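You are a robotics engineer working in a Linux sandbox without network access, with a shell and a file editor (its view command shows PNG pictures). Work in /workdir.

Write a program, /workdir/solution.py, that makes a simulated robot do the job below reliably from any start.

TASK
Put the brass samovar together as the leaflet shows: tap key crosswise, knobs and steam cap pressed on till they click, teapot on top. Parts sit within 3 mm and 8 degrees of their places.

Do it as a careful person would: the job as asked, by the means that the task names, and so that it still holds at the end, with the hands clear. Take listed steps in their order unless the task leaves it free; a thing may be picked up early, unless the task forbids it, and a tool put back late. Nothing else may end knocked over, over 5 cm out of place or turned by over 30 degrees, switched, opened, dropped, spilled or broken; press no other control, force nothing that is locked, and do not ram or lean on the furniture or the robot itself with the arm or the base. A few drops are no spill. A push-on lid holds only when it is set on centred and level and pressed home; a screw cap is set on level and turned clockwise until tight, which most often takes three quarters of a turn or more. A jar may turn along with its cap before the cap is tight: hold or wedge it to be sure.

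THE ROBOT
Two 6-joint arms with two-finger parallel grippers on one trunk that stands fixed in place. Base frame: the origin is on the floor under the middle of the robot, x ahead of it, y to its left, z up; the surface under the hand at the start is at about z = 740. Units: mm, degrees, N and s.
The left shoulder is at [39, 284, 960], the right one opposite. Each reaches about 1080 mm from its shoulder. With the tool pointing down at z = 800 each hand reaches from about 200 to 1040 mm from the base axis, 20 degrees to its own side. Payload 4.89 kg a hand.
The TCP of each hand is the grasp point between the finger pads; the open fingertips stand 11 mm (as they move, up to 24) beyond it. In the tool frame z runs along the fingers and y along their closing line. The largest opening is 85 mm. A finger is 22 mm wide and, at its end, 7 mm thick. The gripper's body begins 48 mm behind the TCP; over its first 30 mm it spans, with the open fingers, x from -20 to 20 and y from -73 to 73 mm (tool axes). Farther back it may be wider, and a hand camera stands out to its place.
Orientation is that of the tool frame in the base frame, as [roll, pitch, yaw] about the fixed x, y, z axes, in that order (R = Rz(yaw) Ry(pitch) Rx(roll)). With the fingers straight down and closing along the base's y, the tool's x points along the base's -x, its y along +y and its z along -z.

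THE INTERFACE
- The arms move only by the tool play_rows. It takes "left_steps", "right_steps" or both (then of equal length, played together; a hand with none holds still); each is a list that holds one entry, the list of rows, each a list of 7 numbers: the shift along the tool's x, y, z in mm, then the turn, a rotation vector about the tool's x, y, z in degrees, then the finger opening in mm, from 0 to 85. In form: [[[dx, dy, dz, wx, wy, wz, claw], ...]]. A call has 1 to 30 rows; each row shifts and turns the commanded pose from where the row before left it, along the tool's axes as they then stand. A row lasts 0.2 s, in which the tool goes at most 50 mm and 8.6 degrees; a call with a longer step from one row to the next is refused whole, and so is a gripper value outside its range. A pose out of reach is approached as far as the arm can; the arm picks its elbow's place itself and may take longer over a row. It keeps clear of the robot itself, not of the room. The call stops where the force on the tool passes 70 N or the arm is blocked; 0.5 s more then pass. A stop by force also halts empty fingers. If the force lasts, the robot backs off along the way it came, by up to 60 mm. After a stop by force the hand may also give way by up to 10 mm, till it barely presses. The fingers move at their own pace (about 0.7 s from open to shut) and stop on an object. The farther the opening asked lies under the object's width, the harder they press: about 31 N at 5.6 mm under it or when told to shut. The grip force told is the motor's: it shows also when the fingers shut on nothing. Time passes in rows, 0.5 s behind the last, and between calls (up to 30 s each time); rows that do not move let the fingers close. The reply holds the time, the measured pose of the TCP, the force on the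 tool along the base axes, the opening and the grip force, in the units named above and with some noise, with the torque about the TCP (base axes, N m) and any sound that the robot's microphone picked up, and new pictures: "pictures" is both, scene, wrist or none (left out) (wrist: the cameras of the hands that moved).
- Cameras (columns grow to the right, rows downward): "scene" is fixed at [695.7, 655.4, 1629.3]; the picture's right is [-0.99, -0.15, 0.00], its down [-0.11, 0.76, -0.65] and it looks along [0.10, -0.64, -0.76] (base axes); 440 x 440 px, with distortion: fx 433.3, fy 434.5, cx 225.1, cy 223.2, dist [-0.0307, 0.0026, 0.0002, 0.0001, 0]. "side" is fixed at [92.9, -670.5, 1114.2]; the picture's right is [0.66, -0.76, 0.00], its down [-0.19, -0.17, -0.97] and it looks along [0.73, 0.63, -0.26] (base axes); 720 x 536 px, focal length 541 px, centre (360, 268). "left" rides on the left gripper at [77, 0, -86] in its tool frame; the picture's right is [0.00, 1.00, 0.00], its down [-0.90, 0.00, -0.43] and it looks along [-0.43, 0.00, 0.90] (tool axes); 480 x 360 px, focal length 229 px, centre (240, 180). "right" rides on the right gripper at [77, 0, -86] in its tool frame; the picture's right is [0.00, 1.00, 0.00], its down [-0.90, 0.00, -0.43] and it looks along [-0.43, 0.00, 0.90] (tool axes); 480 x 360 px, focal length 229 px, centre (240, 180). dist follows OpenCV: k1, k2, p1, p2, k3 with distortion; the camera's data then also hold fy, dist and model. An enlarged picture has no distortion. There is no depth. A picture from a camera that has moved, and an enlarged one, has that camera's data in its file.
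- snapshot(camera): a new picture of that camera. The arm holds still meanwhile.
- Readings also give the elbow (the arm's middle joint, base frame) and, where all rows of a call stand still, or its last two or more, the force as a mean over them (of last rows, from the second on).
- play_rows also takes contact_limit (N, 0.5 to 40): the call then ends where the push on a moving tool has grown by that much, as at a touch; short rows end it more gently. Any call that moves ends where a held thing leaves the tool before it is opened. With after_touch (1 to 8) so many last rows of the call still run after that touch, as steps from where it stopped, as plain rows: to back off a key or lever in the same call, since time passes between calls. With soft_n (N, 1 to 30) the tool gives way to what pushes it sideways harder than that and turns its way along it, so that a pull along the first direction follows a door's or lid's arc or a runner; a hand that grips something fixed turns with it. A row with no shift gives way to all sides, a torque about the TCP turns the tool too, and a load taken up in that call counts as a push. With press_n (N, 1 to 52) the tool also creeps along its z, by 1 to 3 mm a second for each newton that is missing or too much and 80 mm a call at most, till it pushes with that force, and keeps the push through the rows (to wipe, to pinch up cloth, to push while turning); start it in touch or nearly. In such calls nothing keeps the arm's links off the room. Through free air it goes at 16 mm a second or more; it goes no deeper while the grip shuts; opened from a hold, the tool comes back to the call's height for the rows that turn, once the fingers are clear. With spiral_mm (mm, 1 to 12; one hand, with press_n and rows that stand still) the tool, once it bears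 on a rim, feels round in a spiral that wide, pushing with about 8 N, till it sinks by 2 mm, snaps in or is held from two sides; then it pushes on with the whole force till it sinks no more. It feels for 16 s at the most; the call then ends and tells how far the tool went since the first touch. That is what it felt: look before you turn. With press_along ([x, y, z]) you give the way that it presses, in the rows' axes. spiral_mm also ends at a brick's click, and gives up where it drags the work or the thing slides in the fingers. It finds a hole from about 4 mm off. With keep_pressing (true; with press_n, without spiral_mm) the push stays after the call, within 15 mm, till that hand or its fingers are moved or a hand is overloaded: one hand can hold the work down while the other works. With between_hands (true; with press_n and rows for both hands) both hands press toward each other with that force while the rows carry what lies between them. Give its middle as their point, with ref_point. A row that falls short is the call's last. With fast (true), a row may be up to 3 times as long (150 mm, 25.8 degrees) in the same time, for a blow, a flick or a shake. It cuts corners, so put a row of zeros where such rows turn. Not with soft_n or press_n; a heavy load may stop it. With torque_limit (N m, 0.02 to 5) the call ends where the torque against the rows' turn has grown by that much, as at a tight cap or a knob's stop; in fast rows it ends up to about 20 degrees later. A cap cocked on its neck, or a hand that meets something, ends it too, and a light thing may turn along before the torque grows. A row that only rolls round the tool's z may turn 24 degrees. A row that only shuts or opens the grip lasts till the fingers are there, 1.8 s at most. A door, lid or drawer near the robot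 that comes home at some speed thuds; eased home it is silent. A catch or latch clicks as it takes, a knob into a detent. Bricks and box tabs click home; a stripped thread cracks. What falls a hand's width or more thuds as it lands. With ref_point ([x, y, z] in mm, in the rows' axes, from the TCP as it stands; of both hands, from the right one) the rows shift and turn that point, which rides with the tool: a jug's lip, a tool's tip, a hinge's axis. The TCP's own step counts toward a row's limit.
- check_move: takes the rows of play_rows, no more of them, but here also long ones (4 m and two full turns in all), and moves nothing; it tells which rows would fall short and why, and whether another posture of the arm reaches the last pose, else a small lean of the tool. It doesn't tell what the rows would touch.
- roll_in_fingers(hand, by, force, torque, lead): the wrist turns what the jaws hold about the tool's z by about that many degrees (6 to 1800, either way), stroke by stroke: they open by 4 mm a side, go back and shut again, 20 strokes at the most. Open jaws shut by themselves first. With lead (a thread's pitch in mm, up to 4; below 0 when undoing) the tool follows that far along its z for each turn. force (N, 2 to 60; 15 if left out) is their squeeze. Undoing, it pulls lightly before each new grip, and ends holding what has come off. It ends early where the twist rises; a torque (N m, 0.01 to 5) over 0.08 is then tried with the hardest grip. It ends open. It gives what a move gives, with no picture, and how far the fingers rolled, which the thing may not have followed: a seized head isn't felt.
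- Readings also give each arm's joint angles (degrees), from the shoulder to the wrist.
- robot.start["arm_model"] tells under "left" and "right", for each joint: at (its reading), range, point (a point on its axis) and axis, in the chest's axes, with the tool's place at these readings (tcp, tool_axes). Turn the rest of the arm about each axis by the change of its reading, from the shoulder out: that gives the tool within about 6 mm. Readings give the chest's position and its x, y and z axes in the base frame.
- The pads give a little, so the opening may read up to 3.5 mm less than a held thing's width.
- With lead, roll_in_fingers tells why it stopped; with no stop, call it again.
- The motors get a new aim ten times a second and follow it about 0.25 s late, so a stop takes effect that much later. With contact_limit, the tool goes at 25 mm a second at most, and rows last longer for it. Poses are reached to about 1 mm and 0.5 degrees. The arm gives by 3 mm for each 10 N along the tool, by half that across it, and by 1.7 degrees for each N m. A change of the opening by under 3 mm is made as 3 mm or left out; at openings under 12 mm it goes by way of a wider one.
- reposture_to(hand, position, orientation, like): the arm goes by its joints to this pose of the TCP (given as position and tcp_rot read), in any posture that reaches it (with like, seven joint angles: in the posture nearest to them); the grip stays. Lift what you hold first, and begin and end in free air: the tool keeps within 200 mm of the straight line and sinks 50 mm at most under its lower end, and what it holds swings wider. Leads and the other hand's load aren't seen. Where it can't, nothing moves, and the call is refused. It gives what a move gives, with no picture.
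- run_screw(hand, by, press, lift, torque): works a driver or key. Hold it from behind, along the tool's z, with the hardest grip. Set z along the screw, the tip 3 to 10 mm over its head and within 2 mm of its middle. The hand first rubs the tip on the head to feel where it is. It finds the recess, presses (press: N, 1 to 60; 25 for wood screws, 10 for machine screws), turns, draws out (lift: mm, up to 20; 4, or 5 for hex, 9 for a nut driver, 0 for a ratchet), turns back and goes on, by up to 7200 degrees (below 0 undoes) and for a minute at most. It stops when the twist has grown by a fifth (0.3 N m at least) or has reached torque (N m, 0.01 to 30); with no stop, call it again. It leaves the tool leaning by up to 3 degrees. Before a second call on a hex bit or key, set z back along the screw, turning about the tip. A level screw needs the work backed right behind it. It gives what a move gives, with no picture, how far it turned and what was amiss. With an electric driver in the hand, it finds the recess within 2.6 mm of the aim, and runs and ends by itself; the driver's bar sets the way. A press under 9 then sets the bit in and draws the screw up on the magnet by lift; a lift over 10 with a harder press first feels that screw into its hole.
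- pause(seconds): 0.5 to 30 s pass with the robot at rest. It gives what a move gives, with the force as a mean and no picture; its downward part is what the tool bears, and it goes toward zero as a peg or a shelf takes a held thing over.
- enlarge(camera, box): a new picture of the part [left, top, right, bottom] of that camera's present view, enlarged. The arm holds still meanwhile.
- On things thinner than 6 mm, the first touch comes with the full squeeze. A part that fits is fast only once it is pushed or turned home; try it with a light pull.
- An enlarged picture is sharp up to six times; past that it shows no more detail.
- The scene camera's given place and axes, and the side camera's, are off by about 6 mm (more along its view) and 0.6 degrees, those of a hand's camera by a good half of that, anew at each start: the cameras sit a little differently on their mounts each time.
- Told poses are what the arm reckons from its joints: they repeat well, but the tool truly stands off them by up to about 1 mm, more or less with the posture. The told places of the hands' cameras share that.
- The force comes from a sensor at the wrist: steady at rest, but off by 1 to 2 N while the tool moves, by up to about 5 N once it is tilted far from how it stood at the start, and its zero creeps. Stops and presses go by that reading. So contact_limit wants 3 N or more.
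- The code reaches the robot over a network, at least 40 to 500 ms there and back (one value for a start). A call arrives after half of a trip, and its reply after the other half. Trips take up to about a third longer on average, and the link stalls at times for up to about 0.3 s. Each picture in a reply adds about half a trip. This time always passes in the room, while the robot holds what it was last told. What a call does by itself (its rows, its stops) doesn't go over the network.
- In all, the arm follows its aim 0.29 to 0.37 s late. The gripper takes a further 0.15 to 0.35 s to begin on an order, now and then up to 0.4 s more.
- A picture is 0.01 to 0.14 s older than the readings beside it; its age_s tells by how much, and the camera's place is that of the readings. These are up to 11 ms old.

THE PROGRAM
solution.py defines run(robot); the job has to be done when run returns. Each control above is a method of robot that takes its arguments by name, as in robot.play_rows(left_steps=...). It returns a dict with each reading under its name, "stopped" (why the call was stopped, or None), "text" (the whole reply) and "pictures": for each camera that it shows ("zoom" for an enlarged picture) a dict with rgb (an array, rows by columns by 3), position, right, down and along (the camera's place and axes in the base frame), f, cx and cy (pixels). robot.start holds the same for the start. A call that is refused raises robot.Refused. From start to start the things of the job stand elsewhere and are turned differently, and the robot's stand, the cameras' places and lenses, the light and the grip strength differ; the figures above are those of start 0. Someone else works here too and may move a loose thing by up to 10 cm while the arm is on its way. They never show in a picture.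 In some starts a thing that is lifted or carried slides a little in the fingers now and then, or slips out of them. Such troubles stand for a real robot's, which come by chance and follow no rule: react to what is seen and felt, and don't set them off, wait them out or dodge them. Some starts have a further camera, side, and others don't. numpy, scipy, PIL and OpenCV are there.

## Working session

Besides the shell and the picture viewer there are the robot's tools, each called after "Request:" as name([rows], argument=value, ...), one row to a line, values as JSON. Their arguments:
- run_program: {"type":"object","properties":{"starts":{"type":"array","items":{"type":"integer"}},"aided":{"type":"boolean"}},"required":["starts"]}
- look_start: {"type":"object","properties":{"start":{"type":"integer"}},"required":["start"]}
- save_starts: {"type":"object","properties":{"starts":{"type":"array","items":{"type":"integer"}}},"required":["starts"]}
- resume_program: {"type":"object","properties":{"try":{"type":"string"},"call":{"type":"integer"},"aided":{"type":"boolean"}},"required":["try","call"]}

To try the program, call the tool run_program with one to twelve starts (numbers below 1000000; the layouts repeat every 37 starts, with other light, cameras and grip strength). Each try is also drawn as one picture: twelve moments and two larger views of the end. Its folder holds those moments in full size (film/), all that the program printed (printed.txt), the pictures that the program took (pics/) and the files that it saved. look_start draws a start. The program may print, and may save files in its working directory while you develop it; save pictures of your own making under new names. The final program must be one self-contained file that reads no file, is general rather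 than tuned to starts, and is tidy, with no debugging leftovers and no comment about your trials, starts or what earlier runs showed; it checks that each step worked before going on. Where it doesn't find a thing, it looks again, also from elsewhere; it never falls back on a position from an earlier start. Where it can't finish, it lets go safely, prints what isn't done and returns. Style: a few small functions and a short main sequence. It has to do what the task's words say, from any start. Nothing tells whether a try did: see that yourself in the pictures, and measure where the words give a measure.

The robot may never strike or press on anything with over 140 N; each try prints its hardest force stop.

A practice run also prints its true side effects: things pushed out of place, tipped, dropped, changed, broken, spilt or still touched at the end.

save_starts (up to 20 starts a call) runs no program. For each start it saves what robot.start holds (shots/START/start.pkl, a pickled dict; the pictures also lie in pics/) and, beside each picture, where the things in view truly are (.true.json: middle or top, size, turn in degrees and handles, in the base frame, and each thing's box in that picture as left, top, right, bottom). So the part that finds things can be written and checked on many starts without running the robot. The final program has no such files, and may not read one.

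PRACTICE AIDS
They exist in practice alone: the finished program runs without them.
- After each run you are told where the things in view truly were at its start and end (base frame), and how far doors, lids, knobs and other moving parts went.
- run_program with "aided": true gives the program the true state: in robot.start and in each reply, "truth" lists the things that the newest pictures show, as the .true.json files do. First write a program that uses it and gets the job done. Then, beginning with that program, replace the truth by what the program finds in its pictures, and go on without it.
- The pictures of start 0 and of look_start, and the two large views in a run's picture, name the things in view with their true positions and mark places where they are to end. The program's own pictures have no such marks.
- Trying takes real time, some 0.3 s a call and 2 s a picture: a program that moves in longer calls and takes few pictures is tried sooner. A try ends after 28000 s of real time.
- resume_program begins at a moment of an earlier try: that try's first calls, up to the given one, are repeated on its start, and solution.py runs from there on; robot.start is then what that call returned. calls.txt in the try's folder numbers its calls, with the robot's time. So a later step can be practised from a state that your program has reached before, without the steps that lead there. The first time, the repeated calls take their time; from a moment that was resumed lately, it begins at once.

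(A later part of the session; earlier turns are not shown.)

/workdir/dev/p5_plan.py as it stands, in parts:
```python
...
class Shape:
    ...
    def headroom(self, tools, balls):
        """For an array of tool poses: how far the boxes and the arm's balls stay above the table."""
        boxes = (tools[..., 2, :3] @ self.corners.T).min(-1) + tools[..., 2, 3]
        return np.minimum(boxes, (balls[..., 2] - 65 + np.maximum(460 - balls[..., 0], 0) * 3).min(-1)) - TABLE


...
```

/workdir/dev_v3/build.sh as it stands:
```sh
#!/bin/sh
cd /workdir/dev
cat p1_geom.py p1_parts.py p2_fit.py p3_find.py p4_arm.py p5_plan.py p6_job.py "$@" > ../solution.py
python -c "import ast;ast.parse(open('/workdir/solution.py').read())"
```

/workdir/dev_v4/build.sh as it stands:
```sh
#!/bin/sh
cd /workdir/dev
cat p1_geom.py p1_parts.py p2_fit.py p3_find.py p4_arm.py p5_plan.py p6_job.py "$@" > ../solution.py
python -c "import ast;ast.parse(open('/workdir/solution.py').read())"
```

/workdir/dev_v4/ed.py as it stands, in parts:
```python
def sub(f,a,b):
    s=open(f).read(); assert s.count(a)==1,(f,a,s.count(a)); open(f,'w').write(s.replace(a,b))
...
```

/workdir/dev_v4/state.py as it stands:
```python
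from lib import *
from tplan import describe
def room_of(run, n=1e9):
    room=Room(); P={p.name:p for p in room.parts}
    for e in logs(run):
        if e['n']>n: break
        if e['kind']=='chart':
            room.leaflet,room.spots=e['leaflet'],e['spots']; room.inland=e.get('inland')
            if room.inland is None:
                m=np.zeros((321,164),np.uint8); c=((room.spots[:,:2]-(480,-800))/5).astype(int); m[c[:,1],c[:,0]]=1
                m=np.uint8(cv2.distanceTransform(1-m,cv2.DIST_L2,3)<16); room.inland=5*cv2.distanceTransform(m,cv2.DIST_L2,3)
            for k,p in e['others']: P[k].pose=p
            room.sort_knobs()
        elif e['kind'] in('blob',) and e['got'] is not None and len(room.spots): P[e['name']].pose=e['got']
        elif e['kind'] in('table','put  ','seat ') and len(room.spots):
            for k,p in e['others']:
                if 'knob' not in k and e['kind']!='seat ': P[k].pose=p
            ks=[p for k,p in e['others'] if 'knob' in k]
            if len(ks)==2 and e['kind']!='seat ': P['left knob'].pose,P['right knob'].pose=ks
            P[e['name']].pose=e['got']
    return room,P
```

```bash
cd /workdir/dev && cat p1_parts.py p2_fit.py p3_find.py
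```

```text
# ---------------------------------------------------------------- the samovar's parts

ROUND = 36
ANY_TURN, ANY_LEAN = range(0, 360, 10), range(-150, 151, 10)
SOME_TURNS, SOME_LEANS = ANY_TURN[::3], range(-160, 161, 20)

# The fingers close, `width` apart, on the stretch of the frame's z axis from `low` to `high`.
# The tool may be turned about that axis, and lean away from it.
Hold = namedtuple("Hold", "low high width turns leans frame", defaults=((0,), range(-60, 61, 10), np.eye(4)))


class Part:
    """A thing on the table.

    It looks the same in `mates` turns about its axis. It stands upright or `lies` at one of some
    attitudes, each a tilt of its axis and a roll about it; `falls` are those it takes only by mishap.
    Its place is `seat` in the frame of `base`, and it sinks by `entry` on its way there."""

    def __init__(self, name, solids, mates=1, lies=(), falls=(), holds=(), base=None, seat=None, entry=0, clicks=False):
        self.name, self.solids, self.mates, self.lies, self.falls = name, solids, mates, lies, falls
        self.holds, self.base, self.seat, self.entry, self.clicks = holds, base, seat, entry, clicks
        self.coarse = skin(solids, 7)
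        self.box = Block(self.coarse.min(0), self.coarse.max(0))
        self.skin = skin(solids, min(self.box.half.max() / 15, 2.5))
        self.pose, self.mounted, self.misses = None, False, []

    def resting(self, tilt, roll, step):
        """Its poses at rest on the table, turned step by step, with its middle over the origin."""
        pose = turn(tilt * X) @ turn(roll * Z) @ inv(self.box.frame)
        pose = shift(z=TABLE - apply(pose, self.skin)[:, 2].min()) @ pose
        return [turn((yaw - 90) * Z) @ pose for yaw in range(0, 360 if tilt % 180 else 360 // self.mates, step)]

    def rivals(self, pose):
        """Poses that a part which lies on the table like this could be mistaken in."""
        tilt = angle_between(pose[:3, 2], Z)
        alike = [way for way in (*self.lies, *self.falls) if abs(way[0] - tilt) < 20 < tilt and self.on_table(pose)]
        return [shift(*self.middle(pose)[:2]) @ other for way in alike for other in self.resting(*way, 30)]

    def leeway(self, pose):
        """For the part at rest: a frame, and how far the pose may be off along and about its axes."""
        frame = shift(*self.middle(pose)) @ turn(np.degrees(np.arctan2(-pose[0, 2], pose[1, 2])) * Z)
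        lying = abs(pose[2, 2]) < 0.95
        return np.array([2.5, 2.5, 0.7, 0.9 * lying, 0.9 * lying, 3] if self.on_table(pose) else [1.0] * 6), frame

    @property
    def place(self):
        return self.base.pose @ self.seat

    @property
    def top(self):
        return apply(self.pose, 2 * self.box.half[2] * Z)

    def on_table(self, pose):
        return apply(pose, self.coarse)[:, 2].min() < TABLE + 10

    def middle(self, pose):
        return (pose @ self.box.frame)[:3, 3]


def samovar():
    """The stand and the key block, which stay where they are, then the parts in the leaflet's order."""
    def pin(x, y, r):
        return Lathe(0, 10, r, 10, r, 18.5, r - 0.9, 20.2, 0, 20.2, frame=shift(x, y))

    def bow(x, z):
        return Lathe(3.8, 0, 5, -2.1, 7.2, -2.1, 8.5, 0, 7.2, 2.1, 5, 2.1, 3.8, 0, frame=shift(x, 0, z) @ turn(90 * X))

    def handle(s):
        stays = [rods(2.8, (s * 61, y, 99), (s * 78, y, 99), (s * 86.5, y, 107)) for y in (-20, 20)]
        return itertools.chain(rods(7, (s * 88.2, -26, 111), (s * 88.2, 26, 111)), *stays)

    def endwise(length):
        return Hold(0, 0, length, (0, 180), [0], shift(z=length / 2) @ turn(90 * X))

    stand = Part("stand", [Lathe(0, 0, 55.5, 0, 58, 3, 58, 11, 28.5, 20, 28, 23, 36, 30, 36, 55, 32, 55, 31.3, 54,
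                                 31.3, 30, 0, 30)], ROUND)
    block = Part("key block", [Block((-30, -25, 0), (30, 25, 26))], 2)
    grate = Part("grate", [Lathe(0, 0, 29, 0, 29, 3.5, 6, 3.5, 6, 28.5, 5, 30, 0, 30)], ROUND,
                 falls=[(132, 0), (55, 0)], holds=[Hold(12, 28, 12), Hold(2, 2, 58, leans=ANY_LEAN)],
                 base=stand, seat=shift(z=30), entry=25)
    urn = Part("urn", [Lathe(19, 0, 29, 0, 29, 10, 37, 11, 39, 19, 52.3, 28.3, 61.4, 45, 65, 63, 65.6, 82, 61.7, 110,
                             59.4, 120, 64, 129, 64, 130, 58, 130, 58, 60, 52, 42, 38, 28, 22.4, 24, 22.4, 167, 21, 168, 19.2, 168, 19, 0),
                       Lathe(0, 28, 5, 28.5, 9.6, 32.5, 9.6, 59.3, 6.2, 59.3, 5.4, 58, 5.4, 40, 0, 40, frame=shift(0, -90.3)),
                       *rods(4.5, (0, -63, 47), (0, -81, 47)), *handle(1), *handle(-1),
                       *rods(4.2, (0, -99, 46.5), (0, -113, 45), (0, -117, 39), (0, -119, 26))],
               falls=[(tilt, s * roll) for tilt, roll in ((88, 153), (61, 78), (62, 120), (116, 30)) for s in (-1, 1)],
               holds=[Hold(140, 166, 44.8, ANY_TURN)], base=stand, seat=shift(z=41), entry=19)
    key = Part("tap key", [Lathe(0, 0, 3.6, 0, 4.9, 2.5, 4.9, 20.8, 8.5, 20.8, 8.5, 23.8, 2.4, 25.5, 2.2, 38, 0, 38),
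                           bow(-9, 35.8), bow(9, 35.8), bow(0, 46.9)], 2, [(101, 0)], [(69, 90)],
               holds=[Hold(35.8, 35.8, 35, [90], ANY_LEAN), Hold(33, 47, 4.3), Hold(10, 10, 9.8, [90], ANY_LEAN)],
               base=urn, seat=shift(0, -90.3, 40.3), entry=19)
    lid = Part("lid", [Lathe(53, 0, 55, 0, 56, 1, 56, 5, 64, 5, 64, 10, 28.4, 10, 28.4, 27.3, 23.8, 27.3, 23.8, 6, 53, 6,
                             53, 0), pin(-48, 0, 2.8), pin(48, 0, 2.8), pin(0, 48, 4.2)],
               holds=[Hold(14, 27, 56.8, ANY_TURN)], base=urn, seat=shift(z=123.8), entry=38)
    knob = [Lathe(0, 10, 3, 10, 3, 1, 4.3, 0, 7.4, 0, 7.4, 11, 10.9, 16, 10.9, 26, 5.8, 31, 0, 31)]
    knobs = [Part(name, knob, ROUND, [(90, 0)], [(78, 0), (135, 0), (180, 0)],
                  [Hold(16, 26, 21.8, leans=ANY_LEAN), endwise(31), Hold(1, 9, 14.8, leans=ANY_LEAN)],
                  base=lid, seat=shift(x, 0, 10.4), entry=10, clicks=True) for name, x in (("left knob", -48), ("right knob", 48))]
    cap = Part("steam cap", [Lathe(0, 10, 4.7, 10, 4.7, 1, 5.9, 0, 8.45, 0, 8.45, 18, 4, 22, 1.8, 26, 0, 26)],
               ROUND, [(90, 0)], [(130, 0)], [Hold(6, 18, 16.9, leans=ANY_LEAN), endwise(26)],
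               base=lid, seat=shift(0, 48, 10.4), entry=10, clicks=True)
    crown = Part("crown", [Lathe(25, 0, 27.8, 0, 27.8, 18.8, 37.1, 32.2, 37.1, 32.8, 34.5, 32.8, 25.1, 17.8, 15.9, 17.8,
                                 15.9, 16, 23.6, 16, 23.6, 1.2, 25, 0)], ROUND,
                 falls=[(74, 0), (180, 0)], holds=[Hold(32, 32, 74, leans=ANY_LEAN), Hold(3, 17, 55.6, leans=ANY_LEAN)],
                 base=urn, seat=shift(z=153.7), entry=16)
    tumbles = (57, (50, 130)), (99, (57, 117)), (124, (60, 111))
    teapot = Part("teapot", [Lathe(0, 0, 21, 0, 22, 4, 29.2, 13.8, 36.9, 24, 39.3, 32, 37.1, 47.2, 30, 55.7, 23.1, 59.8, 24, 66,
                                   19.9, 66, 19.9, 22, 17, 14, 10, 9, 0, 8),
                             *rods(4.7, (35.6, 0, 27), (48.8, 0, 34), (52.7, 0, 46.7), (54.5, 0, 54), (62, 0, 60.8)),
                             *rods(3.6, (-35, 0, 50), (-50, 0, 54), (-57, 0, 52), (-60.4, 0, 43), (-56, 0, 36), (-37, 0, 25.5))],
                  falls=[(180, 0), (60, 90), (60, -90)] + [(tilt, 90 + s * roll) for tilt, rolls in tumbles for roll in rolls for s in (-1, 1)],
                  holds=[Hold(65, 65, 47.6, ANY_TURN, range(-30, 31, 10)), Hold(33, 33, 78.6, SOME_TURNS, SOME_LEANS)],
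                  base=crown, seat=shift(z=17.8) @ turn(180 * Z), entry=15)
    teapot_lid = Part("teapot lid", [Lathe(0, 0, 17, 0, 18.7, 1.6, 18.7, 6.5, 25, 6.5, 25, 8.8, 7.7, 16.5, 8, 26.8, 4, 31,
                                           0, 31)], ROUND, falls=[(134, 0)],
                      holds=[Hold(18, 27, 16), Hold(7.6, 7.6, 50, leans=ANY_LEAN)], base=teapot, seat=shift(z=59.5), entry=7)
    return [stand, block, grate, urn, key, lid, *knobs, cap, crown, teapot, teapot_lid]


# ---------------------------------------------------------------- fitting edges in pictures

OPPONENT = np.array([[0.33, 0.33, 0.33], [1.2, -1.2, 0], [0.5, 0.5, -1]], np.float32)


class View:
    """A picture of a hand's camera."""

    def __init__(self, picture, tool, mount, gap):
        self.rgb, self.f = picture["rgb"], picture["f"]
        self.centre = np.array([picture["cx"], picture["cy"]]) - 0.5
        self.tool, self.camera = tool, tool @ mount
        self.hand = gripper(gap)[:-1], tool
        self.smooth = cv2.GaussianBlur(self.rgb.astype(np.float32) @ OPPONENT.T, (0, 0), 1.0)

    @property
    def eye(self):
        return self.camera[:3, 3]

    def project(self, points):
        local = apply(inv(self.camera), points)
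        return self.centre + self.f * local[..., :2] / np.maximum(local[..., 2:], 1)

    def at_height(self, pixels, z):
        """Where the rays of these pixels meet the level z."""
        rays = np.insert((pixels - self.centre) / self.f, 2, 1, axis=-1) @ self.camera[:3, :3].T
        return self.eye + rays * (z - self.eye[2]) / np.minimum(rays[..., 2:], -0.05)

    def contains(self, pixels, border=3):
        return np.all((pixels > border) & (pixels < np.array(self.rgb.shape[1::-1]) - border - 1), axis=-1)


def sample(image, pixels):
    return cv2.remap(image, pixels.astype(np.float32), None, cv2.INTER_LINEAR, borderMode=cv2.BORDER_REPLICATE)


class Probes:
    """Short lines across a model's edges, and where along each the picture shows an edge."""
    REACH = 48

    def __init__(self, view, solids, pose, others=()):
        self.scale = view.f / norm(pose[:3, 3] - view.eye)
        points, tangents = outline(solids, pose, view.eye, 5 / self.scale, [view.hand, *others])
        pixels = view.project(points)
        along = view.project(points + 0.01 * tangents) - pixels
        along /= norm(along, axis=1)[:, None] + 1e-12
        keep = view.contains(pixels)
        if keep.sum() < 20:
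            raise OutOfSight("a part is out of sight")
        self.points, self.pixels, along = points[keep], pixels[keep], along[keep]
        self.view, self.across = view, along[:, ::-1] * (1, -1)
        self.steps = np.arange(-self.REACH, self.REACH + 1)
        lines = self.pixels[:, None] + self.steps[:, None] * self.across[:, None]
        strips = [sample(view.smooth, lines + k * along[:, None]) for k in (-2, 0, 2)]
        slope = norm(np.gradient(np.mean(strips, 0), axis=1), axis=2)
        slope = np.maximum(slope - 0.5 * norm(strips[2] - strips[0], axis=2) / 4, 0)
        before, after = np.roll(slope, 1, 1), np.roll(slope, -1, 1)
        peak = (slope > before) & (slope >= after) & (np.abs(self.steps) < self.REACH)
        self.strength = peak * slope ** 2 / (slope ** 2 + 2.5 ** 2)
        self.offsets = self.steps + peak * 0.5 * (after - before) / np.maximum(2 * slope - before - after, 1e-6)

    def rates(self, frame):
        """Pixels across each edge for a small nudge of the model about this frame."""
        moved = [apply(frame @ nudge(0.01 * step) @ inv(frame), self.points) for step in np.eye(6)]
        return np.sum((self.view.project(np.array(moved)) - self.pixels) * self.across, 2).T / 0.01

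    def support(self, expected, blur):
        """Edge strength summed over the probes, for each row of expected offsets."""
        wide = gaussian_filter1d(maximum_filter1d(self.strength, 2 * int(blur) + 1), blur)
        columns = np.clip(np.rint(expected).astype(int) + self.REACH, 0, 2 * self.REACH)
        return wide[np.arange(len(wide)), columns].sum(-1)

    def match(self, expected, blur):
        """The offset of the edge near each expected one, and how sure it is."""
        weights = self.strength * np.exp(-0.5 * ((self.offsets - expected[:, None]) / blur) ** 2)
        total = weights.sum(1) + 1e-9
        return np.sum(weights * self.offsets, 1) / total, weights.max(1)


def descend(lines, rates, step, spread, blurs):
    """Pull the nudge toward the nearest edges; spread is how far each of its six parts may be off."""
    for blur in blurs:
        offsets, weights = lines.match(rates @ step, blur)
        pull = 0.1 * rates.T * weights
        step = np.linalg.solve(np.diag(1 / spread ** 2) + pull @ rates, pull @ offsets)
    return weights.mean(), step


def fit(view, solids, pose, spread, frame=None, others=()):
    """The pose near the given one whose edges suit the view best, and the share of edges found.

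    spread tells how far the pose may be off along and about the axes of frame."""
    spread = np.maximum(spread, 1e-3)
    frame = shift(*pose[:3, 3]) if frame is None else frame
    lines = Probes(view, solids, pose, others)
    rates = lines.rates(frame)
    tries = np.random.default_rng(0).normal(size=(2500, 6)) * spread
    starts = [np.zeros(6), *tries[np.argsort(-lines.support(tries @ rates.T, 2.0))[:6]]]
    step = max((descend(lines, rates, start, spread, (3, 3, 2, 2, 1.5, 1.5)) for start in starts), key=lambda r: r[0])[1]
    pose = frame @ nudge(step) @ inv(frame) @ pose
    lines = Probes(view, solids, pose, others)
    support, step = descend(lines, lines.rates(frame), np.zeros(6), spread * 0.5, (2, 1.5, 1.5, 1.5))
    return frame @ nudge(step) @ inv(frame) @ pose, support


def locate(view, part, pose, spread, frame, others):
    """Fit the part near the pose, with wider and wider searches."""
    starts = [(width, pose, spread, frame) for width in (3, 6)]
    starts += [(2, rival, *part.leeway(rival)) for rival in part.rivals(pose)]
    found, best = fit(view, part.solids, pose, spread, frame, others)
    for width, start, spread, frame in starts:
        with suppress(OutOfSight):
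            seen, support = fit(view, part.solids, start, spread * np.where(spread < 1, 1, width), frame, others)
            if support > best + 0.06:
                found, best = seen, support
    if best < 0.45:
        raise Trouble(f"the {part.name} is not where it should be")
    return found


def true_turn(view, part, pose, others):
    """The pose, turned about its axis to where the part's small details show best; None if that is unclear."""
    def evidence(turned):
        with suppress(OutOfSight):
            lines = Probes(view, part.solids[1:], turned, [(part.solids[:1], turned), *others])
            return np.sum(lines.match(np.zeros(len(lines.points)), 1 + lines.scale)[1] - 0.4)
        return 0

    poses = [pose @ turn(yaw * Z) for yaw in range(0, 360, 4)]
    scores = [evidence(turned) for turned in poses]
    best = np.argmax(scores)
    return poses[best] if scores[best] > np.roll(scores, -best)[7:-6].max() + 6 else None


# ---------------------------------------------------------------- finding parts by their silhouettes

SURE, DOUBTFUL = 0.42, 0.25
LEANING = np.array([4, 4, 4, 8, 8, 4])


def chroma(rgb):
    logs = np.log(cv2.GaussianBlur(rgb.astype(np.float32), (0, 0), 0.9) + 8)
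    return logs[..., 1:2] - logs[..., ::2]


def table_colour(rgb):
    colours = chroma(rgb)
    return np.median(colours[(colours[..., 0] > 0.08) & (colours[..., 1] < 0.45)], 0)


def square(size):
    return np.ones((size, size), np.uint8)


class Masks:
    """Half-size masks of a view: what is not bare table, what the hand hides, and what tells nothing."""

    def __init__(self, view, green, leaflet):
        self.view = view
        off = (chroma(view.rgb) - green)[::2, ::2]
        light = view.smooth[::2, ::2, 0]
        dark = light < 0.45 * cv2.medianBlur(light.astype(np.uint8), 41)
        self.filled = (off[..., 0] < -0.5 * green[0]) | (np.abs(off[..., 1]) > 0.2) | dark & (off[..., 0] < -0.3 * green[0])
        self.pixels = 2.0 * np.moveaxis(np.indices(light.shape)[::-1], 0, -1)
        hand = hidden([view.hand], view.at_height(self.pixels, TABLE).reshape(-1, 3), view.eye)
        self.hand = cv2.dilate(hand.reshape(light.shape).astype(np.uint8), square(5)) > 0
        bare = cv2.morphologyEx(np.uint8(~self.filled & ~self.hand), cv2.MORPH_OPEN, square(9))
        table = cv2.fillConvexPoly(bare, cv2.convexHull(cv2.findNonZero(bare)), 1) if bare.any() else bare
        cv2.fillConvexPoly(table, cv2.convexHull(np.int32(view.project(leaflet) / 2)), 0)
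        self.blind = self.hand | (table == 0)

    def silhouette(self, part, pose):
        pixels = self.view.project(apply(pose, part.skin))
        columns, rows = np.rint(pixels[self.view.contains(pixels, 0)] / 2).astype(int).T
        mask = np.zeros(self.filled.shape, np.uint8)
        mask[rows, columns] = 1
        return cv2.morphologyEx(mask, cv2.MORPH_CLOSE, square(5))

    def explained(self, parts):
        return cv2.dilate(sum((self.silhouette(part, part.pose) for part in parts), 0 * self.hand.astype(np.uint8)), square(5)) > 0

    def blob(self, known, tried):
        """The place and radius of the most distinct blob on the table that nothing explains, or None."""
        ground = self.view.at_height(self.pixels, TABLE + 10)
        scale = norm(ground - self.view.eye, axis=2) * 2 / self.view.f
        seen = ~self.blind & ~self.explained(known)
        layers = np.float32(np.dstack([self.filled & seen, seen]))
        regions = cv2.connectedComponents(np.uint8(self.filled | self.blind))[1]
        joined = np.isin(regions, regions[self.blind])
        allowed = (np.abs(ground[..., 0] - 870) < 350) & (np.abs(ground[..., 1]) < 680)
        for point, radius in tried:
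            allowed &= norm(ground - point, axis=2) > radius + 8
        best, found = 0.35, None
        for size in 2, 3, 5, 8, 12, 18, 27:
            inner, outer = (cv2.boxFilter(layers, -1, (2 * k + 1,) * 2, normalize=False, borderType=cv2.BORDER_CONSTANT)
                            for k in (size, 2 * size))
            core, rim = (sums[..., 0] / np.maximum(sums[..., 1], 3 * size ** 2) for sums in (inner, outer - inner))
            contrast = (core - rim - 0.25 * joined) * (allowed & (np.abs(size * scale - 63) < 57))
            if contrast.max() > best:
                at = np.unravel_index(contrast.argmax(), contrast.shape)
                best, found = contrast[at], (ground[at], size * scale[at])
        return found

    def match(self, part, pose, evidence):
        """Slide the part's silhouette over the evidence. Returns the best contrast and the pose there."""
        inside = self.silhouette(part, pose)
        rim = cv2.dilate(inside, square(9)) - inside
        if self.view.contains(self.view.project(apply(pose, part.coarse))).mean() < 0.8 or inside.sum() < 150:
            return 0, pose
        kernel = (inside / inside.sum() - rim / max(rim.sum(), 1)).astype(np.float32)
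        contrast = cv2.matchTemplate(np.pad(evidence, 36, constant_values=0.5), kernel, cv2.TM_CCORR)
        _, best, _, at = cv2.minMaxLoc(contrast)
        middle = part.middle(pose)
        moved = self.view.at_height(self.view.project(middle) + 2 * (np.array(at) - 36), middle[2])
        return best, shift(*moved - middle) @ pose


def identify(masks, point, missing, known, fallen):
    """How well one of the missing parts explains what shows at the point, which one, and its pose.

    If so told, the part may have fallen over, or lean on something in any attitude."""
    view = masks.view
    evidence = np.where(masks.blind | masks.explained(known), 0.5, masks.filled).astype(np.float32)
    kinds = {id(part.solids): part for part in missing}.values()

    def best_of(attitudes, count, spread=None):
        guesses, results = [], [(0, None, None)]
        for part, attitude, doubt in attitudes:
            poses = part.resting(*attitude, 15)
            place = view.at_height(view.project(point), part.middle(poses[0])[2])
            matches = sorted((masks.match(part, shift(*place[:2]) @ pose, evidence) for pose in poses), key=lambda m: -m[0])
            guesses += [(*masks.match(part, pose, evidence), part, doubt) for _, pose in matches[:3]]
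        for contrast, pose, part, doubt in sorted(guesses, key=lambda guess: -guess[0])[:count]:
            with suppress(Trouble):
                if contrast > 0.5:
                    usual, frame = part.leeway(pose)
                    seen, support = fit(view, part.solids, pose, usual if spread is None else spread, frame, bodies(known))
                    results.append((support * masks.match(part, seen, evidence)[0] - doubt, part, seen))
        return max(results, key=lambda result: result[0])

    found = best_of([(part, way, 0.05 * (way in part.falls)) for part in kinds
                     for way in [(0, 0), *part.lies, *part.falls * fallen]], 40 if fallen else 9)
    if fallen and 0.1 < found[0] < 0.55:
        leaning = best_of([(part, (tilt, roll), 0.08) for part in kinds for tilt in range(10, 180, 16)
                           for roll in range(0, 360 // part.mates, 20)], 80, LEANING)
        found = max(found, leaning, key=lambda result: result[0])
    return found


def bodies(parts):
    return [(part.solids, part.pose) for part in parts]
```

```bash
cd /workdir/dev && cat dbg.py ed.py show.sh ev.sh drops.sh lib.py mc.py real.py
```

```text
# ======== development only
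import pickle, traceback, time as _time
np.set_printoptions(precision=1, suppress=True, linewidth=200)
LOG = []; STATE = dict(t=0, n=0)
def say(*a): print('%5.0f #%d' % (STATE['t'], STATE['n']), *a, file=open('dbg.txt', 'a'))
def overlay(view, solids, pose, others, label):
    im = view.rgb.copy()
    try:
        P = Probes(view, solids, pose, others); o, w = P.match(np.zeros(len(P.pixels)), 1.5)
        for p, k in zip(P.pixels, w): cv2.circle(im, tuple(np.rint(p * 8).astype(int)), 6, (0, 255, 255) if k > .3 else (255, 0, 255), -1, cv2.LINE_AA, 3)
    except Exception: pass
    cv2.putText(im, label, (4, 18), 0, .6, (255, 255, 0), 2)
    cv2.imwrite('f%03d.jpg' % STATE['n'], im[..., ::-1])
def pack(view): return dict(rgb=view.rgb, f=view.f, c=view.centre, tool=view.tool, camera=view.camera, gap=view.gap)
_fit = fit
def fit(view, solids, pose, spread, frame=None, others=()):
    r = _fit(view, solids, pose, spread, frame, others); STATE.setdefault('fits', []).append((view, solids, others, r)); return r
_locate = locate
def locate(view, part, pose, spread, frame, others):
    STATE['fits'] = []; found = None
    try:
        found = _locate(view, part, pose, spread, frame, others); return found
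    finally:
        F = shift(*pose[:3, 3]) if frame is None or spread[1] != .5 else frame
        kind = 'seat ' if spread is IN_SEAT else 'table' if spread[0] == 2.5 else 'hand ' if spread[1] == .5 else 'put  '
        if STATE['fits']:
            got = STATE['fits'][0][3][0] if found is None else found
            d = inv(F) @ got @ inv(pose) @ F
            say('  look', kind, part.name, 'sup', ' '.join('%.2f' % f[3][1] for f in STATE['fits']), 'd', d[:3, 3], turn_of(d), 'at', got[:3, 3], 'FAILED' * (found is None))
            overlay(view, part.solids, got, others, '%d %s %s' % (STATE['n'], kind, part.name))
            LOG.append(dict(kind=kind, n=STATE['n'], name=part.name, view=pack(view), pose=pose, spread=spread, frame=frame, got=got, others=[(NAME[id(s)], p) for s, p in others]))
        else: say('  look', kind, part.name, 'out of sight')
_true_turn = true_turn
def true_turn(view, part, pose, others):
    r = _true_turn(view, part, pose, others); a = None if r is None else round(turn_of(inv(pose) @ r)[2])
    if a != 0: say('  TURN', part.name, a)
    return r
NAME = {}
_samovar = samovar
def samovar():
    r = _samovar(); NAME.update({id(p.solids): p.name for p in r}); return r
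_View = View.__init__
def _init(self, picture, tool, mount, gap): _View(self, picture, tool, mount, gap); self.gap = gap
View.__init__ = _init
_identify = identify
def identify(masks, point, missing, known, fallen):
    STATE['fits'] = []; t = _time.time(); full = _identify(masks, point, missing, known, fallen); r = full[1:] if full[0] > DOUBTFUL else None
    say('  blob', point[:2], r and (r[0].name, str(r[0].middle(r[1])), 'tilt %.0f yaw %.0f' % (angle_between(r[1][:3, 2], Z), np.degrees(np.arctan2(r[1][1, 0], r[1][0, 0])))), ' %.2f %.0fs' % (full[0], _time.time() - t))
    overlay(masks.view, r[0].solids if r else [Block((0,0,0),(1,1,1))], r[1] if r else np.eye(4), bodies(known), '%d %s' % (STATE['n'], r and r[0].name))
    LOG.append(dict(kind='blob', n=STATE['n'], view=pack(masks.view), point=point, missing=[p.name for p in missing], others=[(p.name, p.pose) for p in known], got=r and (r[0].name, r[1])))
    return full
def _desc(side, T):
    z = T[:3, 2]; q, sp, _ = posture(side, T)
    return 'az%.0f tilt%.0f q6 %.0f sp%.0f' % (np.degrees(np.arctan2(z[1], z[0])), angle_between(z, -Z), q[5], sp)
_plan = plan
def plan(room, part, seat):
    t = _time.time(); r = _plan(room, part, seat)
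    say('PLAN', part.name, r[0], 'w', r[2], 'SEAT' if r[3] is seat else ('rest', r[3][:3, 3], round(r[3][2, 2])), _desc(r[0], part.pose @ r[1]), '->', _desc(r[0], r[3] @ r[1]), '%.1fs' % (_time.time() - t))
    return r
_play = Arm.play
def play(self, poses, **o):
    try: r = _play(self, poses, **o)
    except Trouble: say('    SLIP at', self.pose[:3, 3], self.text.split('stopped')[-1][:30], [l for l in self.text.split('\n') if 'heard' in l]); raise
    odd = [l for l in self.text.split('\n') if not l.startswith(('left', 'right', 'chest', 't:', 'stopped'))]
    short = r and ('touch' if 'as was asked' in r else 'STOP ' + r)
    if r or o or odd or STATE.get('pressing'): say('    ' + (STATE.get('pressing') or ('lower' if o else 'move')), 'z %.1f' % self.pose[2, 3], 'to go', (poses[-1] - self.pose)[:3, 3], 'F', self.force, 'gap', self.gap, short or '', odd or '')
    return r
Arm.play = play
def _wrap(name):
    inner = getattr(Arm, name)
    def outer(*a, **k):
        STATE['pressing'] = name
        try: return inner(*a, **k)
        finally: STATE['pressing'] = False
    setattr(Arm, name, outer)
_wrap('press'); _wrap('feel_down')
def _loud(name):
    inner = getattr(Fitter, name)
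    def outer(*a, **k):
        if name != 'move': say('DO', name)
        try: return inner(*a, **k)
        except Trouble as e: say('TROUBLE in', name, ':', e); raise
    setattr(Fitter, name, outer)
for _n in 'move', 'put_back', 'press_home', 'pull': _loud(_n)
_plan_pull = plan_pull
def plan_pull(room, part):
    r = _plan_pull(room, part); say('PLAN pull', part.name, r[0], 'w %.0f' % r[1], r[2][:3, 3], '->', r[3][:3, 3], _desc(r[0], r[2])); return r
_blob = Masks.blob
_scan = Fitter.scan
def scan(self, arm, sightings):
    known = [(p.name, p.pose) for p in self.room.known()]; say('SCAN', arm.side, arm.pose[:3, 3], 'missing', len(self.room.missing())); n = STATE['n']; STATE['gap'] = arm.gap
    m = _scan(self, arm, sightings); LOG.append(dict(kind='scan', n=n, view=pack(m.view), green=arm.green, others=known)); return m
Fitter.scan = scan
_chart = Room.chart
def chart(self, survey):
    _chart(self, survey); LOG.append(dict(kind='chart', n=STATE['n'], leaflet=self.leaflet, spots=self.spots, inland=self.inland, others=[(p.name, p.pose) for p in self.known()]))
Room.chart = chart
class Spy:
    def __init__(self, robot): self.robot = robot; self.start = robot.start; self.Refused = robot.Refused
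    def __getattr__(self, name):
        def call(**k):
            r = getattr(self.robot, name)(**k); STATE['n'] += 1; STATE['t'] = r.get('t', STATE['t']); return r
        return call
_run = run
def run(robot):
    try: _run(Spy(robot))
    except Exception: say(traceback.format_exc()); print(traceback.format_exc()[-300:])
    say('END'); pickle.dump(LOG, open('log.pkl', 'wb'))
def sub(f,a,b):
    s=open(f).read(); assert s.count(a)==1,(f,a,s.count(a)); open(f,'w').write(s.replace(a,b))
def cut(f,a,b,new):
    s=open(f).read(); i=s.index(a); j=s.index(b,i) if b else len(s); open(f,'w').write(s[:i]+new+s[j:])
#!/bin/sh
grep -v ' blob \|  press \|  feel_down ' /workdir/runs/$1/dbg.txt | cut -c1-170
#!/bin/sh
# only the noteworthy lines
for r in "$@"; do echo "== $r $(grep -c PLAN /workdir/runs/$r/dbg.txt) plans, $(grep -c snap /workdir/runs/$r/dbg.txt) snaps"; grep -E 'TROUBLE|STOP|SLIP|thud|FAILED|DO press|Error|TURN [a-z ]* -?[0-9]' /workdir/runs/$r/dbg.txt | sed 's/; the commanded.*//; s/array(//; s/ q6 *[-0-9]*//g' | cut -c1-150; done
#!/bin/sh
for r in "$@"; do echo "== $r"; awk '/DROP|SLIP/{f=1; print; next} f&&/blob.*\(/{print; next} /GAVEUP|STOP|Error|TROUBLE in (press|move : the (fing|.*(sit|go down|not where)))/{print} f&&/PLAN/{print} /snap|look put/{f=0}' /workdir/runs/$r/dbg.txt | sed "s/; the commanded.*//; s/array(//; s/ q6 *[-0-9]*//g; s/ sp[0-9]*//g; s/') 0\.\([0-9]*\) .*/ .\1/; s/blob \[[^]]*\] ('//; s/^ *[0-9]* //; s/\.[0-9]\b//g; s/  */ /g; s/['()]//g" | cut -c1-110; done
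import sys,pickle,time,json,glob; sys.path.insert(0,'/workdir/dev')
from mont import mont
for f in ('p1_geom.py','p1_parts.py','p2_fit.py','p3_find.py','p4_arm.py','p5_plan.py'): exec(compile(open('/workdir/dev/'+f).read(),f,'exec'))
np.set_printoptions(precision=2,suppress=True,linewidth=170)
NAMES={'fire grate':'grate','samovar urn':'urn','tap key':'tap key','samovar lid':'lid','samovar crown':'crown','small teapot':'teapot','small teapot lid':'teapot lid','lid knob':'knob','steam cap':'steam cap','key block':'key block','samovar stand':'stand'}
def truth_pose(t,part):
    n=NAMES[t['name']]; c=t['centre']
    if t['tilt']<45:
        yaw=-90 if n=='stand' else t['yaw']+180*(n=='teapot')
        return shift(c[0],c[1],t['foot_top_z'][0])@turn(yaw*Z)@shift(0,29*(n=='urn'))
    return shift(*c[:2])@turn((t['yaw']+180+180*(n=='knob'))*Z)@part.resting(*part.lies[0],360)[0]
def things(s):
    T={}
    for f in glob.glob(f'/workdir/shots/{s}/pics/*.true.json'):
        for t in json.load(open(f))['things']:
            if t['name'] in NAMES: T[t['name']+str(t['centre'])]=t
    return list(T.values())
def draw(view,solids,pose,others=(),s=1,im=None):
    im=cv2.resize(view.rgb,None,fx=s,fy=s,interpolation=cv2.INTER_CUBIC) if im is None else im
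    try: P=Probes(view,solids,pose,others)
    except Trouble: return im
    o,w=P.match(np.zeros(len(P.pixels)),1.5)
    for p,k in zip(P.pixels,w):
        cv2.circle(im,tuple(np.rint(((p+.5)*s-.5)*8).astype(int)),6,(0,255,255) if k>.3 else (255,0,255),-1,cv2.LINE_AA,3)
    return im
def unpack(d):
    v=View(dict(rgb=d['rgb'],f=d['f'],cx=d['c'][0]+.5,cy=d['c'][1]+.5),d['tool'],inv(d['tool'])@d['camera'],d['gap'] or 85); return v
def logs(*runs):
    out=[]
    for r in runs:
        for e in pickle.load(open(glob.glob(f'/workdir/runs/{r}*/log.pkl')[0],'rb')):
            e['run']=r
            if e['kind']=='blob' and e['got']: e['name'],e['got']=e['got']
            out.append(e)
    return out
def rectify(v,pose,xr,zr,s,step=10):
    xs=np.arange(xr[0],xr[1],1/s); zs=np.arange(zr[1],zr[0],-1/s)
    g=np.stack(np.broadcast_arrays(xs[None],0,zs[:,None]),-1)
    im=sample(v.rgb,v.project(apply(pose,g))).copy()
    for x in range(-100,101,step):
        for z in range(0,200,step): cv2.circle(im,(int((x-xr[0])*s),int((zr[1]-z)*s)),1,(255,255,255) if x and z%50 else (255,0,0),-1)
    return im
"""Monte Carlo: drop a part somewhere along its way and see whether the planner recovers."""
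from state import *
import lib
RUNS=['026_start%d'%s for s in (37,38,39,40,4,45,46,47,48,49,50,51)]+['022_start%d'%s for s in (5,6,7,15)]
BASE={}
def fresh(run):
    if run not in BASE:
        n=[e['n'] for e in logs(run) if e['kind']=='chart'][0]; r,_=room_of(run,n); BASE[run]=(r.leaflet,r.spots,r.inland,[p.pose for p in r.parts])
    room=Room(); room.leaflet,room.spots,room.inland,poses=BASE[run]
    for p,q in zip(room.parts,poses): p.pose=q
    return room
def case(name,seed):
    rng=np.random.default_rng(seed); room=fresh(RUNS[seed%len(RUNS)]); k=[p.name for p in room.parts].index(name); part=room.parts[k]
    if room.missing(): return None
    for p in room.parts[2:k]: p.pose=p.place; p.mounted=True
    a,b=part.middle(part.pose),part.place[:3,3]; part.pose=None; tree=cKDTree(room.cloud(fine=True))
    atts=[(0,0)]*(not part.lies)+list(part.lies)*3+[f for f in part.falls if f[0] not in (55,60,99)]; att=atts[rng.integers(len(atts))]
    for _ in range(200):
        xy=(a+rng.uniform(.1,.9)*(b-a))[:2]+rng.normal(size=2)*45
        pose=shift(*xy)@turn(rng.uniform(0,360)*Z)@part.resting(*att,360)[0]
        c=apply(pose,part.skin)
        if room.danger(np.array([[*xy,0]]))[0]<.75 and tree.query(c)[0].min()>2 and norm(xy-room.parts[0].pose[:2,3])>60: break
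    else: return None
    part.pose=pose; return room,part,att
def solve(room,part,log):
    for leg in range(8):
        toppled=part.name=='urn' and part.pose[2,2]<.9; seat=None if toppled else part.place
        try: side,g,w,goal=lib.plan(room,part,seat)
        except NoWay:
            try: side,w,a,b=plan_pull(room,part)
            except Trouble: log.append('NOPULL'); return False
            u=(b-a)[:3,3]; part.pose=shift(*u[:2])@part.pose; log.append('pull%.0f@%.0f(az%.0f/%.0f)'%(norm(u),np.degrees(np.arctan2(u[1],u[0])),np.degrees(np.arctan2(a[1,2],a[0,2])),angle_between(a[:3,2],-Z)))
            continue
        log.append('%s%.0f>%s'%(side[0],w,'seat' if goal is seat else '%.0f'%angle_between(goal[:3,2],Z))); part.pose=goal
        if goal is seat: return True
    return False
if __name__=='__main__':
    lo,hi=int(sys.argv[1]),int(sys.argv[2])
    for name in sys.argv[3:]:
        n=ok=0; T=0; L=0
        for seed in range(lo,hi):
            c=case(name,seed)
            if c is None: continue
            room,part,att=c; log=[]; t=time.time(); m=part.middle(part.pose); z=part.pose[:3,2]; r=solve(room,part,log); n+=1; ok+=r; T=max(T,time.time()-t); L+=len(log)
            if not r or len(log)>3: print('  ',name,seed,'OK' if r else 'FAIL',att,'at',m[:2].round(),'rel',(m-room.parts[0].pose[:3,3])[:2].round(),'az %.0f'%np.degrees(np.arctan2(z[1],z[0])),' '.join(log),'%.0fs'%(time.time()-t),flush=True)
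        print(name,ok,'of',n,'legs %.1f'%(L/n),'max %.0fs'%T,flush=True)
from mc import *
import re
for run,name in [('029_start111','lid'),('029_start113','lid'),('029_start114','lid'),('028_start82','left knob@161'),('028_start82','left knob'),('028_start82','right knob@211'),('028_start82','right knob'),('028_start83','teapot@358'),('028_start83','teapot@367'),('028_start87','crown@371'),('028_start87','crown'),('027_start75','teapot'),('027_start77','teapot'),('026_start37','teapot'),('027_start76','tap key'),('027_start78','tap key'),('026_start46','tap key'),('027_start77','steam cap'),('027_start81','steam cap'),('027_start79','left knob'),('027_start75','right knob'),('027_start76','right knob'),('027_start79','right knob'),('027_start78','crown')][int(sys.argv[1]):int(sys.argv[2]):2]:
    name,_,at=name.partition('@')
    txt=open(f'/workdir/runs/{run}/dbg.txt').read(); m=re.search(r'#(\d+) GAVEUP '+name,txt); n=int(at) if at else 300 if run=='027_start78' and name=='crown' else int(m[1]) if m else 1e9
    room,P=room_of(run,n); part=P[name]
    for p in room.parts[2:room.parts.index(part)]:
        if not p.on_table(p.pose) or 'knob' in p.name and p is not part: p.pose=p.place
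    log=[]; t=time.time(); m=part.middle(part.pose); print(run,name,(m-room.parts[0].pose[:3,3]).round(),round(angle_between(part.pose[:3,2],Z)),solve(room,part,log),' '.join(log),'%.0fs'%(time.time()-t),flush=True)
```

```bash
cd /workdir/dev && cp -r /workdir/dev /workdir/dev_v5 && python - <<'E'
from ed import *
sub('p5_plan.py',"(balls[..., 2] - 65 + np.maximum(460 - balls[..., 0], 0) * 3)","(balls[..., 2] - 82 + np.maximum(490 - balls[..., 0], 0) * 1.5)")
E
export OMP_NUM_THREADS=1
(timeout 550 python mc.py 0 24 "steam cap" > /tmp/a.txt 2>&1 &) ; timeout 550 python mc.py 0 24 "left knob" > /tmp/b.txt 2>&1; sleep 5; cat /tmp/a.txt /tmp/b.txt
```

```text
   steam cap 0 OK (130, 0) at [777. -42.] rel [-94.   8.] az 113 pull130@-105(az15/45) r17>90 r17>0 r17>seat 39s
   steam cap 8 OK (90, 0) at [787. -19.] rel [-33. -68.] az 133 pull130@-75(az60/55) r17>90 r17>0 r17>seat 43s
left knob 24 of 24 legs 2.0 max 28s
```

```bash
cd /workdir/dev && sleep 45; cat /tmp/a.txt; ./build.sh dbg.py; pgrep -f mc.py
```

```text
   steam cap 0 OK (130, 0) at [777. -42.] rel [-94.   8.] az 113 pull130@-105(az15/45) r17>90 r17>0 r17>seat 39s
   steam cap 8 OK (90, 0) at [787. -19.] rel [-33. -68.] az 133 pull130@-75(az60/55) r17>90 r17>0 r17>seat 43s
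   steam cap 10 OK (130, 0) at [769. -56.] rel [-51. -56.] az 5 pull130@-120(az30/45) r17>90 r17>0 r17>seat 40s
   steam cap 12 FAIL (90, 0) at [958. -33.] rel [87. 18.] az -54 NOPULL 15s
   steam cap 13 OK (130, 0) at [927.  -4.] rel [108.  -3.] az 148 pull130@75(az-90/55) l17>90 l17>0 l17>seat 39s
11546
11548
```

```bash
cd /workdir/dev && export OMP_NUM_THREADS=1; mkdir -p /tmp/old && cp /workdir/dev_v5/*.py /tmp/old/ && sed -i "s#/workdir/dev#/tmp/old#g" /tmp/old/lib.py /tmp/old/state.py && cd /tmp/old && timeout 500 python mc.py 0 14 "steam cap"; cat /tmp/a.txt
```

```text
   steam cap 0 OK (130, 0) at [777. -42.] rel [-94.   8.] az 113 pull130@-105(az15/45) r17>90 r17>0 r17>seat 47s
   steam cap 8 OK (90, 0) at [787. -19.] rel [-33. -68.] az 133 pull130@-75(az60/55) r17>90 r17>0 r17>seat 47s
   steam cap 10 OK (130, 0) at [769. -56.] rel [-51. -56.] az 5 pull130@-120(az30/45) r17>90 r17>0 r17>seat 44s
   steam cap 12 FAIL (90, 0) at [958. -33.] rel [87. 18.] az -54 NOPULL 15s
   steam cap 13 OK (130, 0) at [927.  -4.] rel [108.  -3.] az 148 pull130@75(az-90/55) l17>90 l17>0 l17>seat 41s
steam cap 13 of 14 legs 3.0 max 47s
   steam cap 0 OK (130, 0) at [777. -42.] rel [-94.   8.] az 113 pull130@-105(az15/45) r17>90 r17>0 r17>seat 39s
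   steam cap 8 OK (90, 0) at [787. -19.] rel [-33. -68.] az 133 pull130@-75(az60/55) r17>90 r17>0 r17>seat 43s
   steam cap 10 OK (130, 0) at [769. -56.] rel [-51. -56.] az 5 pull130@-120(az30/45) r17>90 r17>0 r17>seat 40s
   steam cap 12 FAIL (90, 0) at [958. -33.] rel [87. 18.] az -54 NOPULL 15s
   steam cap 13 OK (130, 0) at [927.  -4.] rel [108.  -3.] az 148 pull130@75(az-90/55) l17>90 l17>0 l17>seat 39s
   steam cap 15 OK (130, 0) at [ 825. -172.] rel [-49. -72.] az 26 pull130@-150(az15/45) r17>90 r17>0 r17>seat 42s
```

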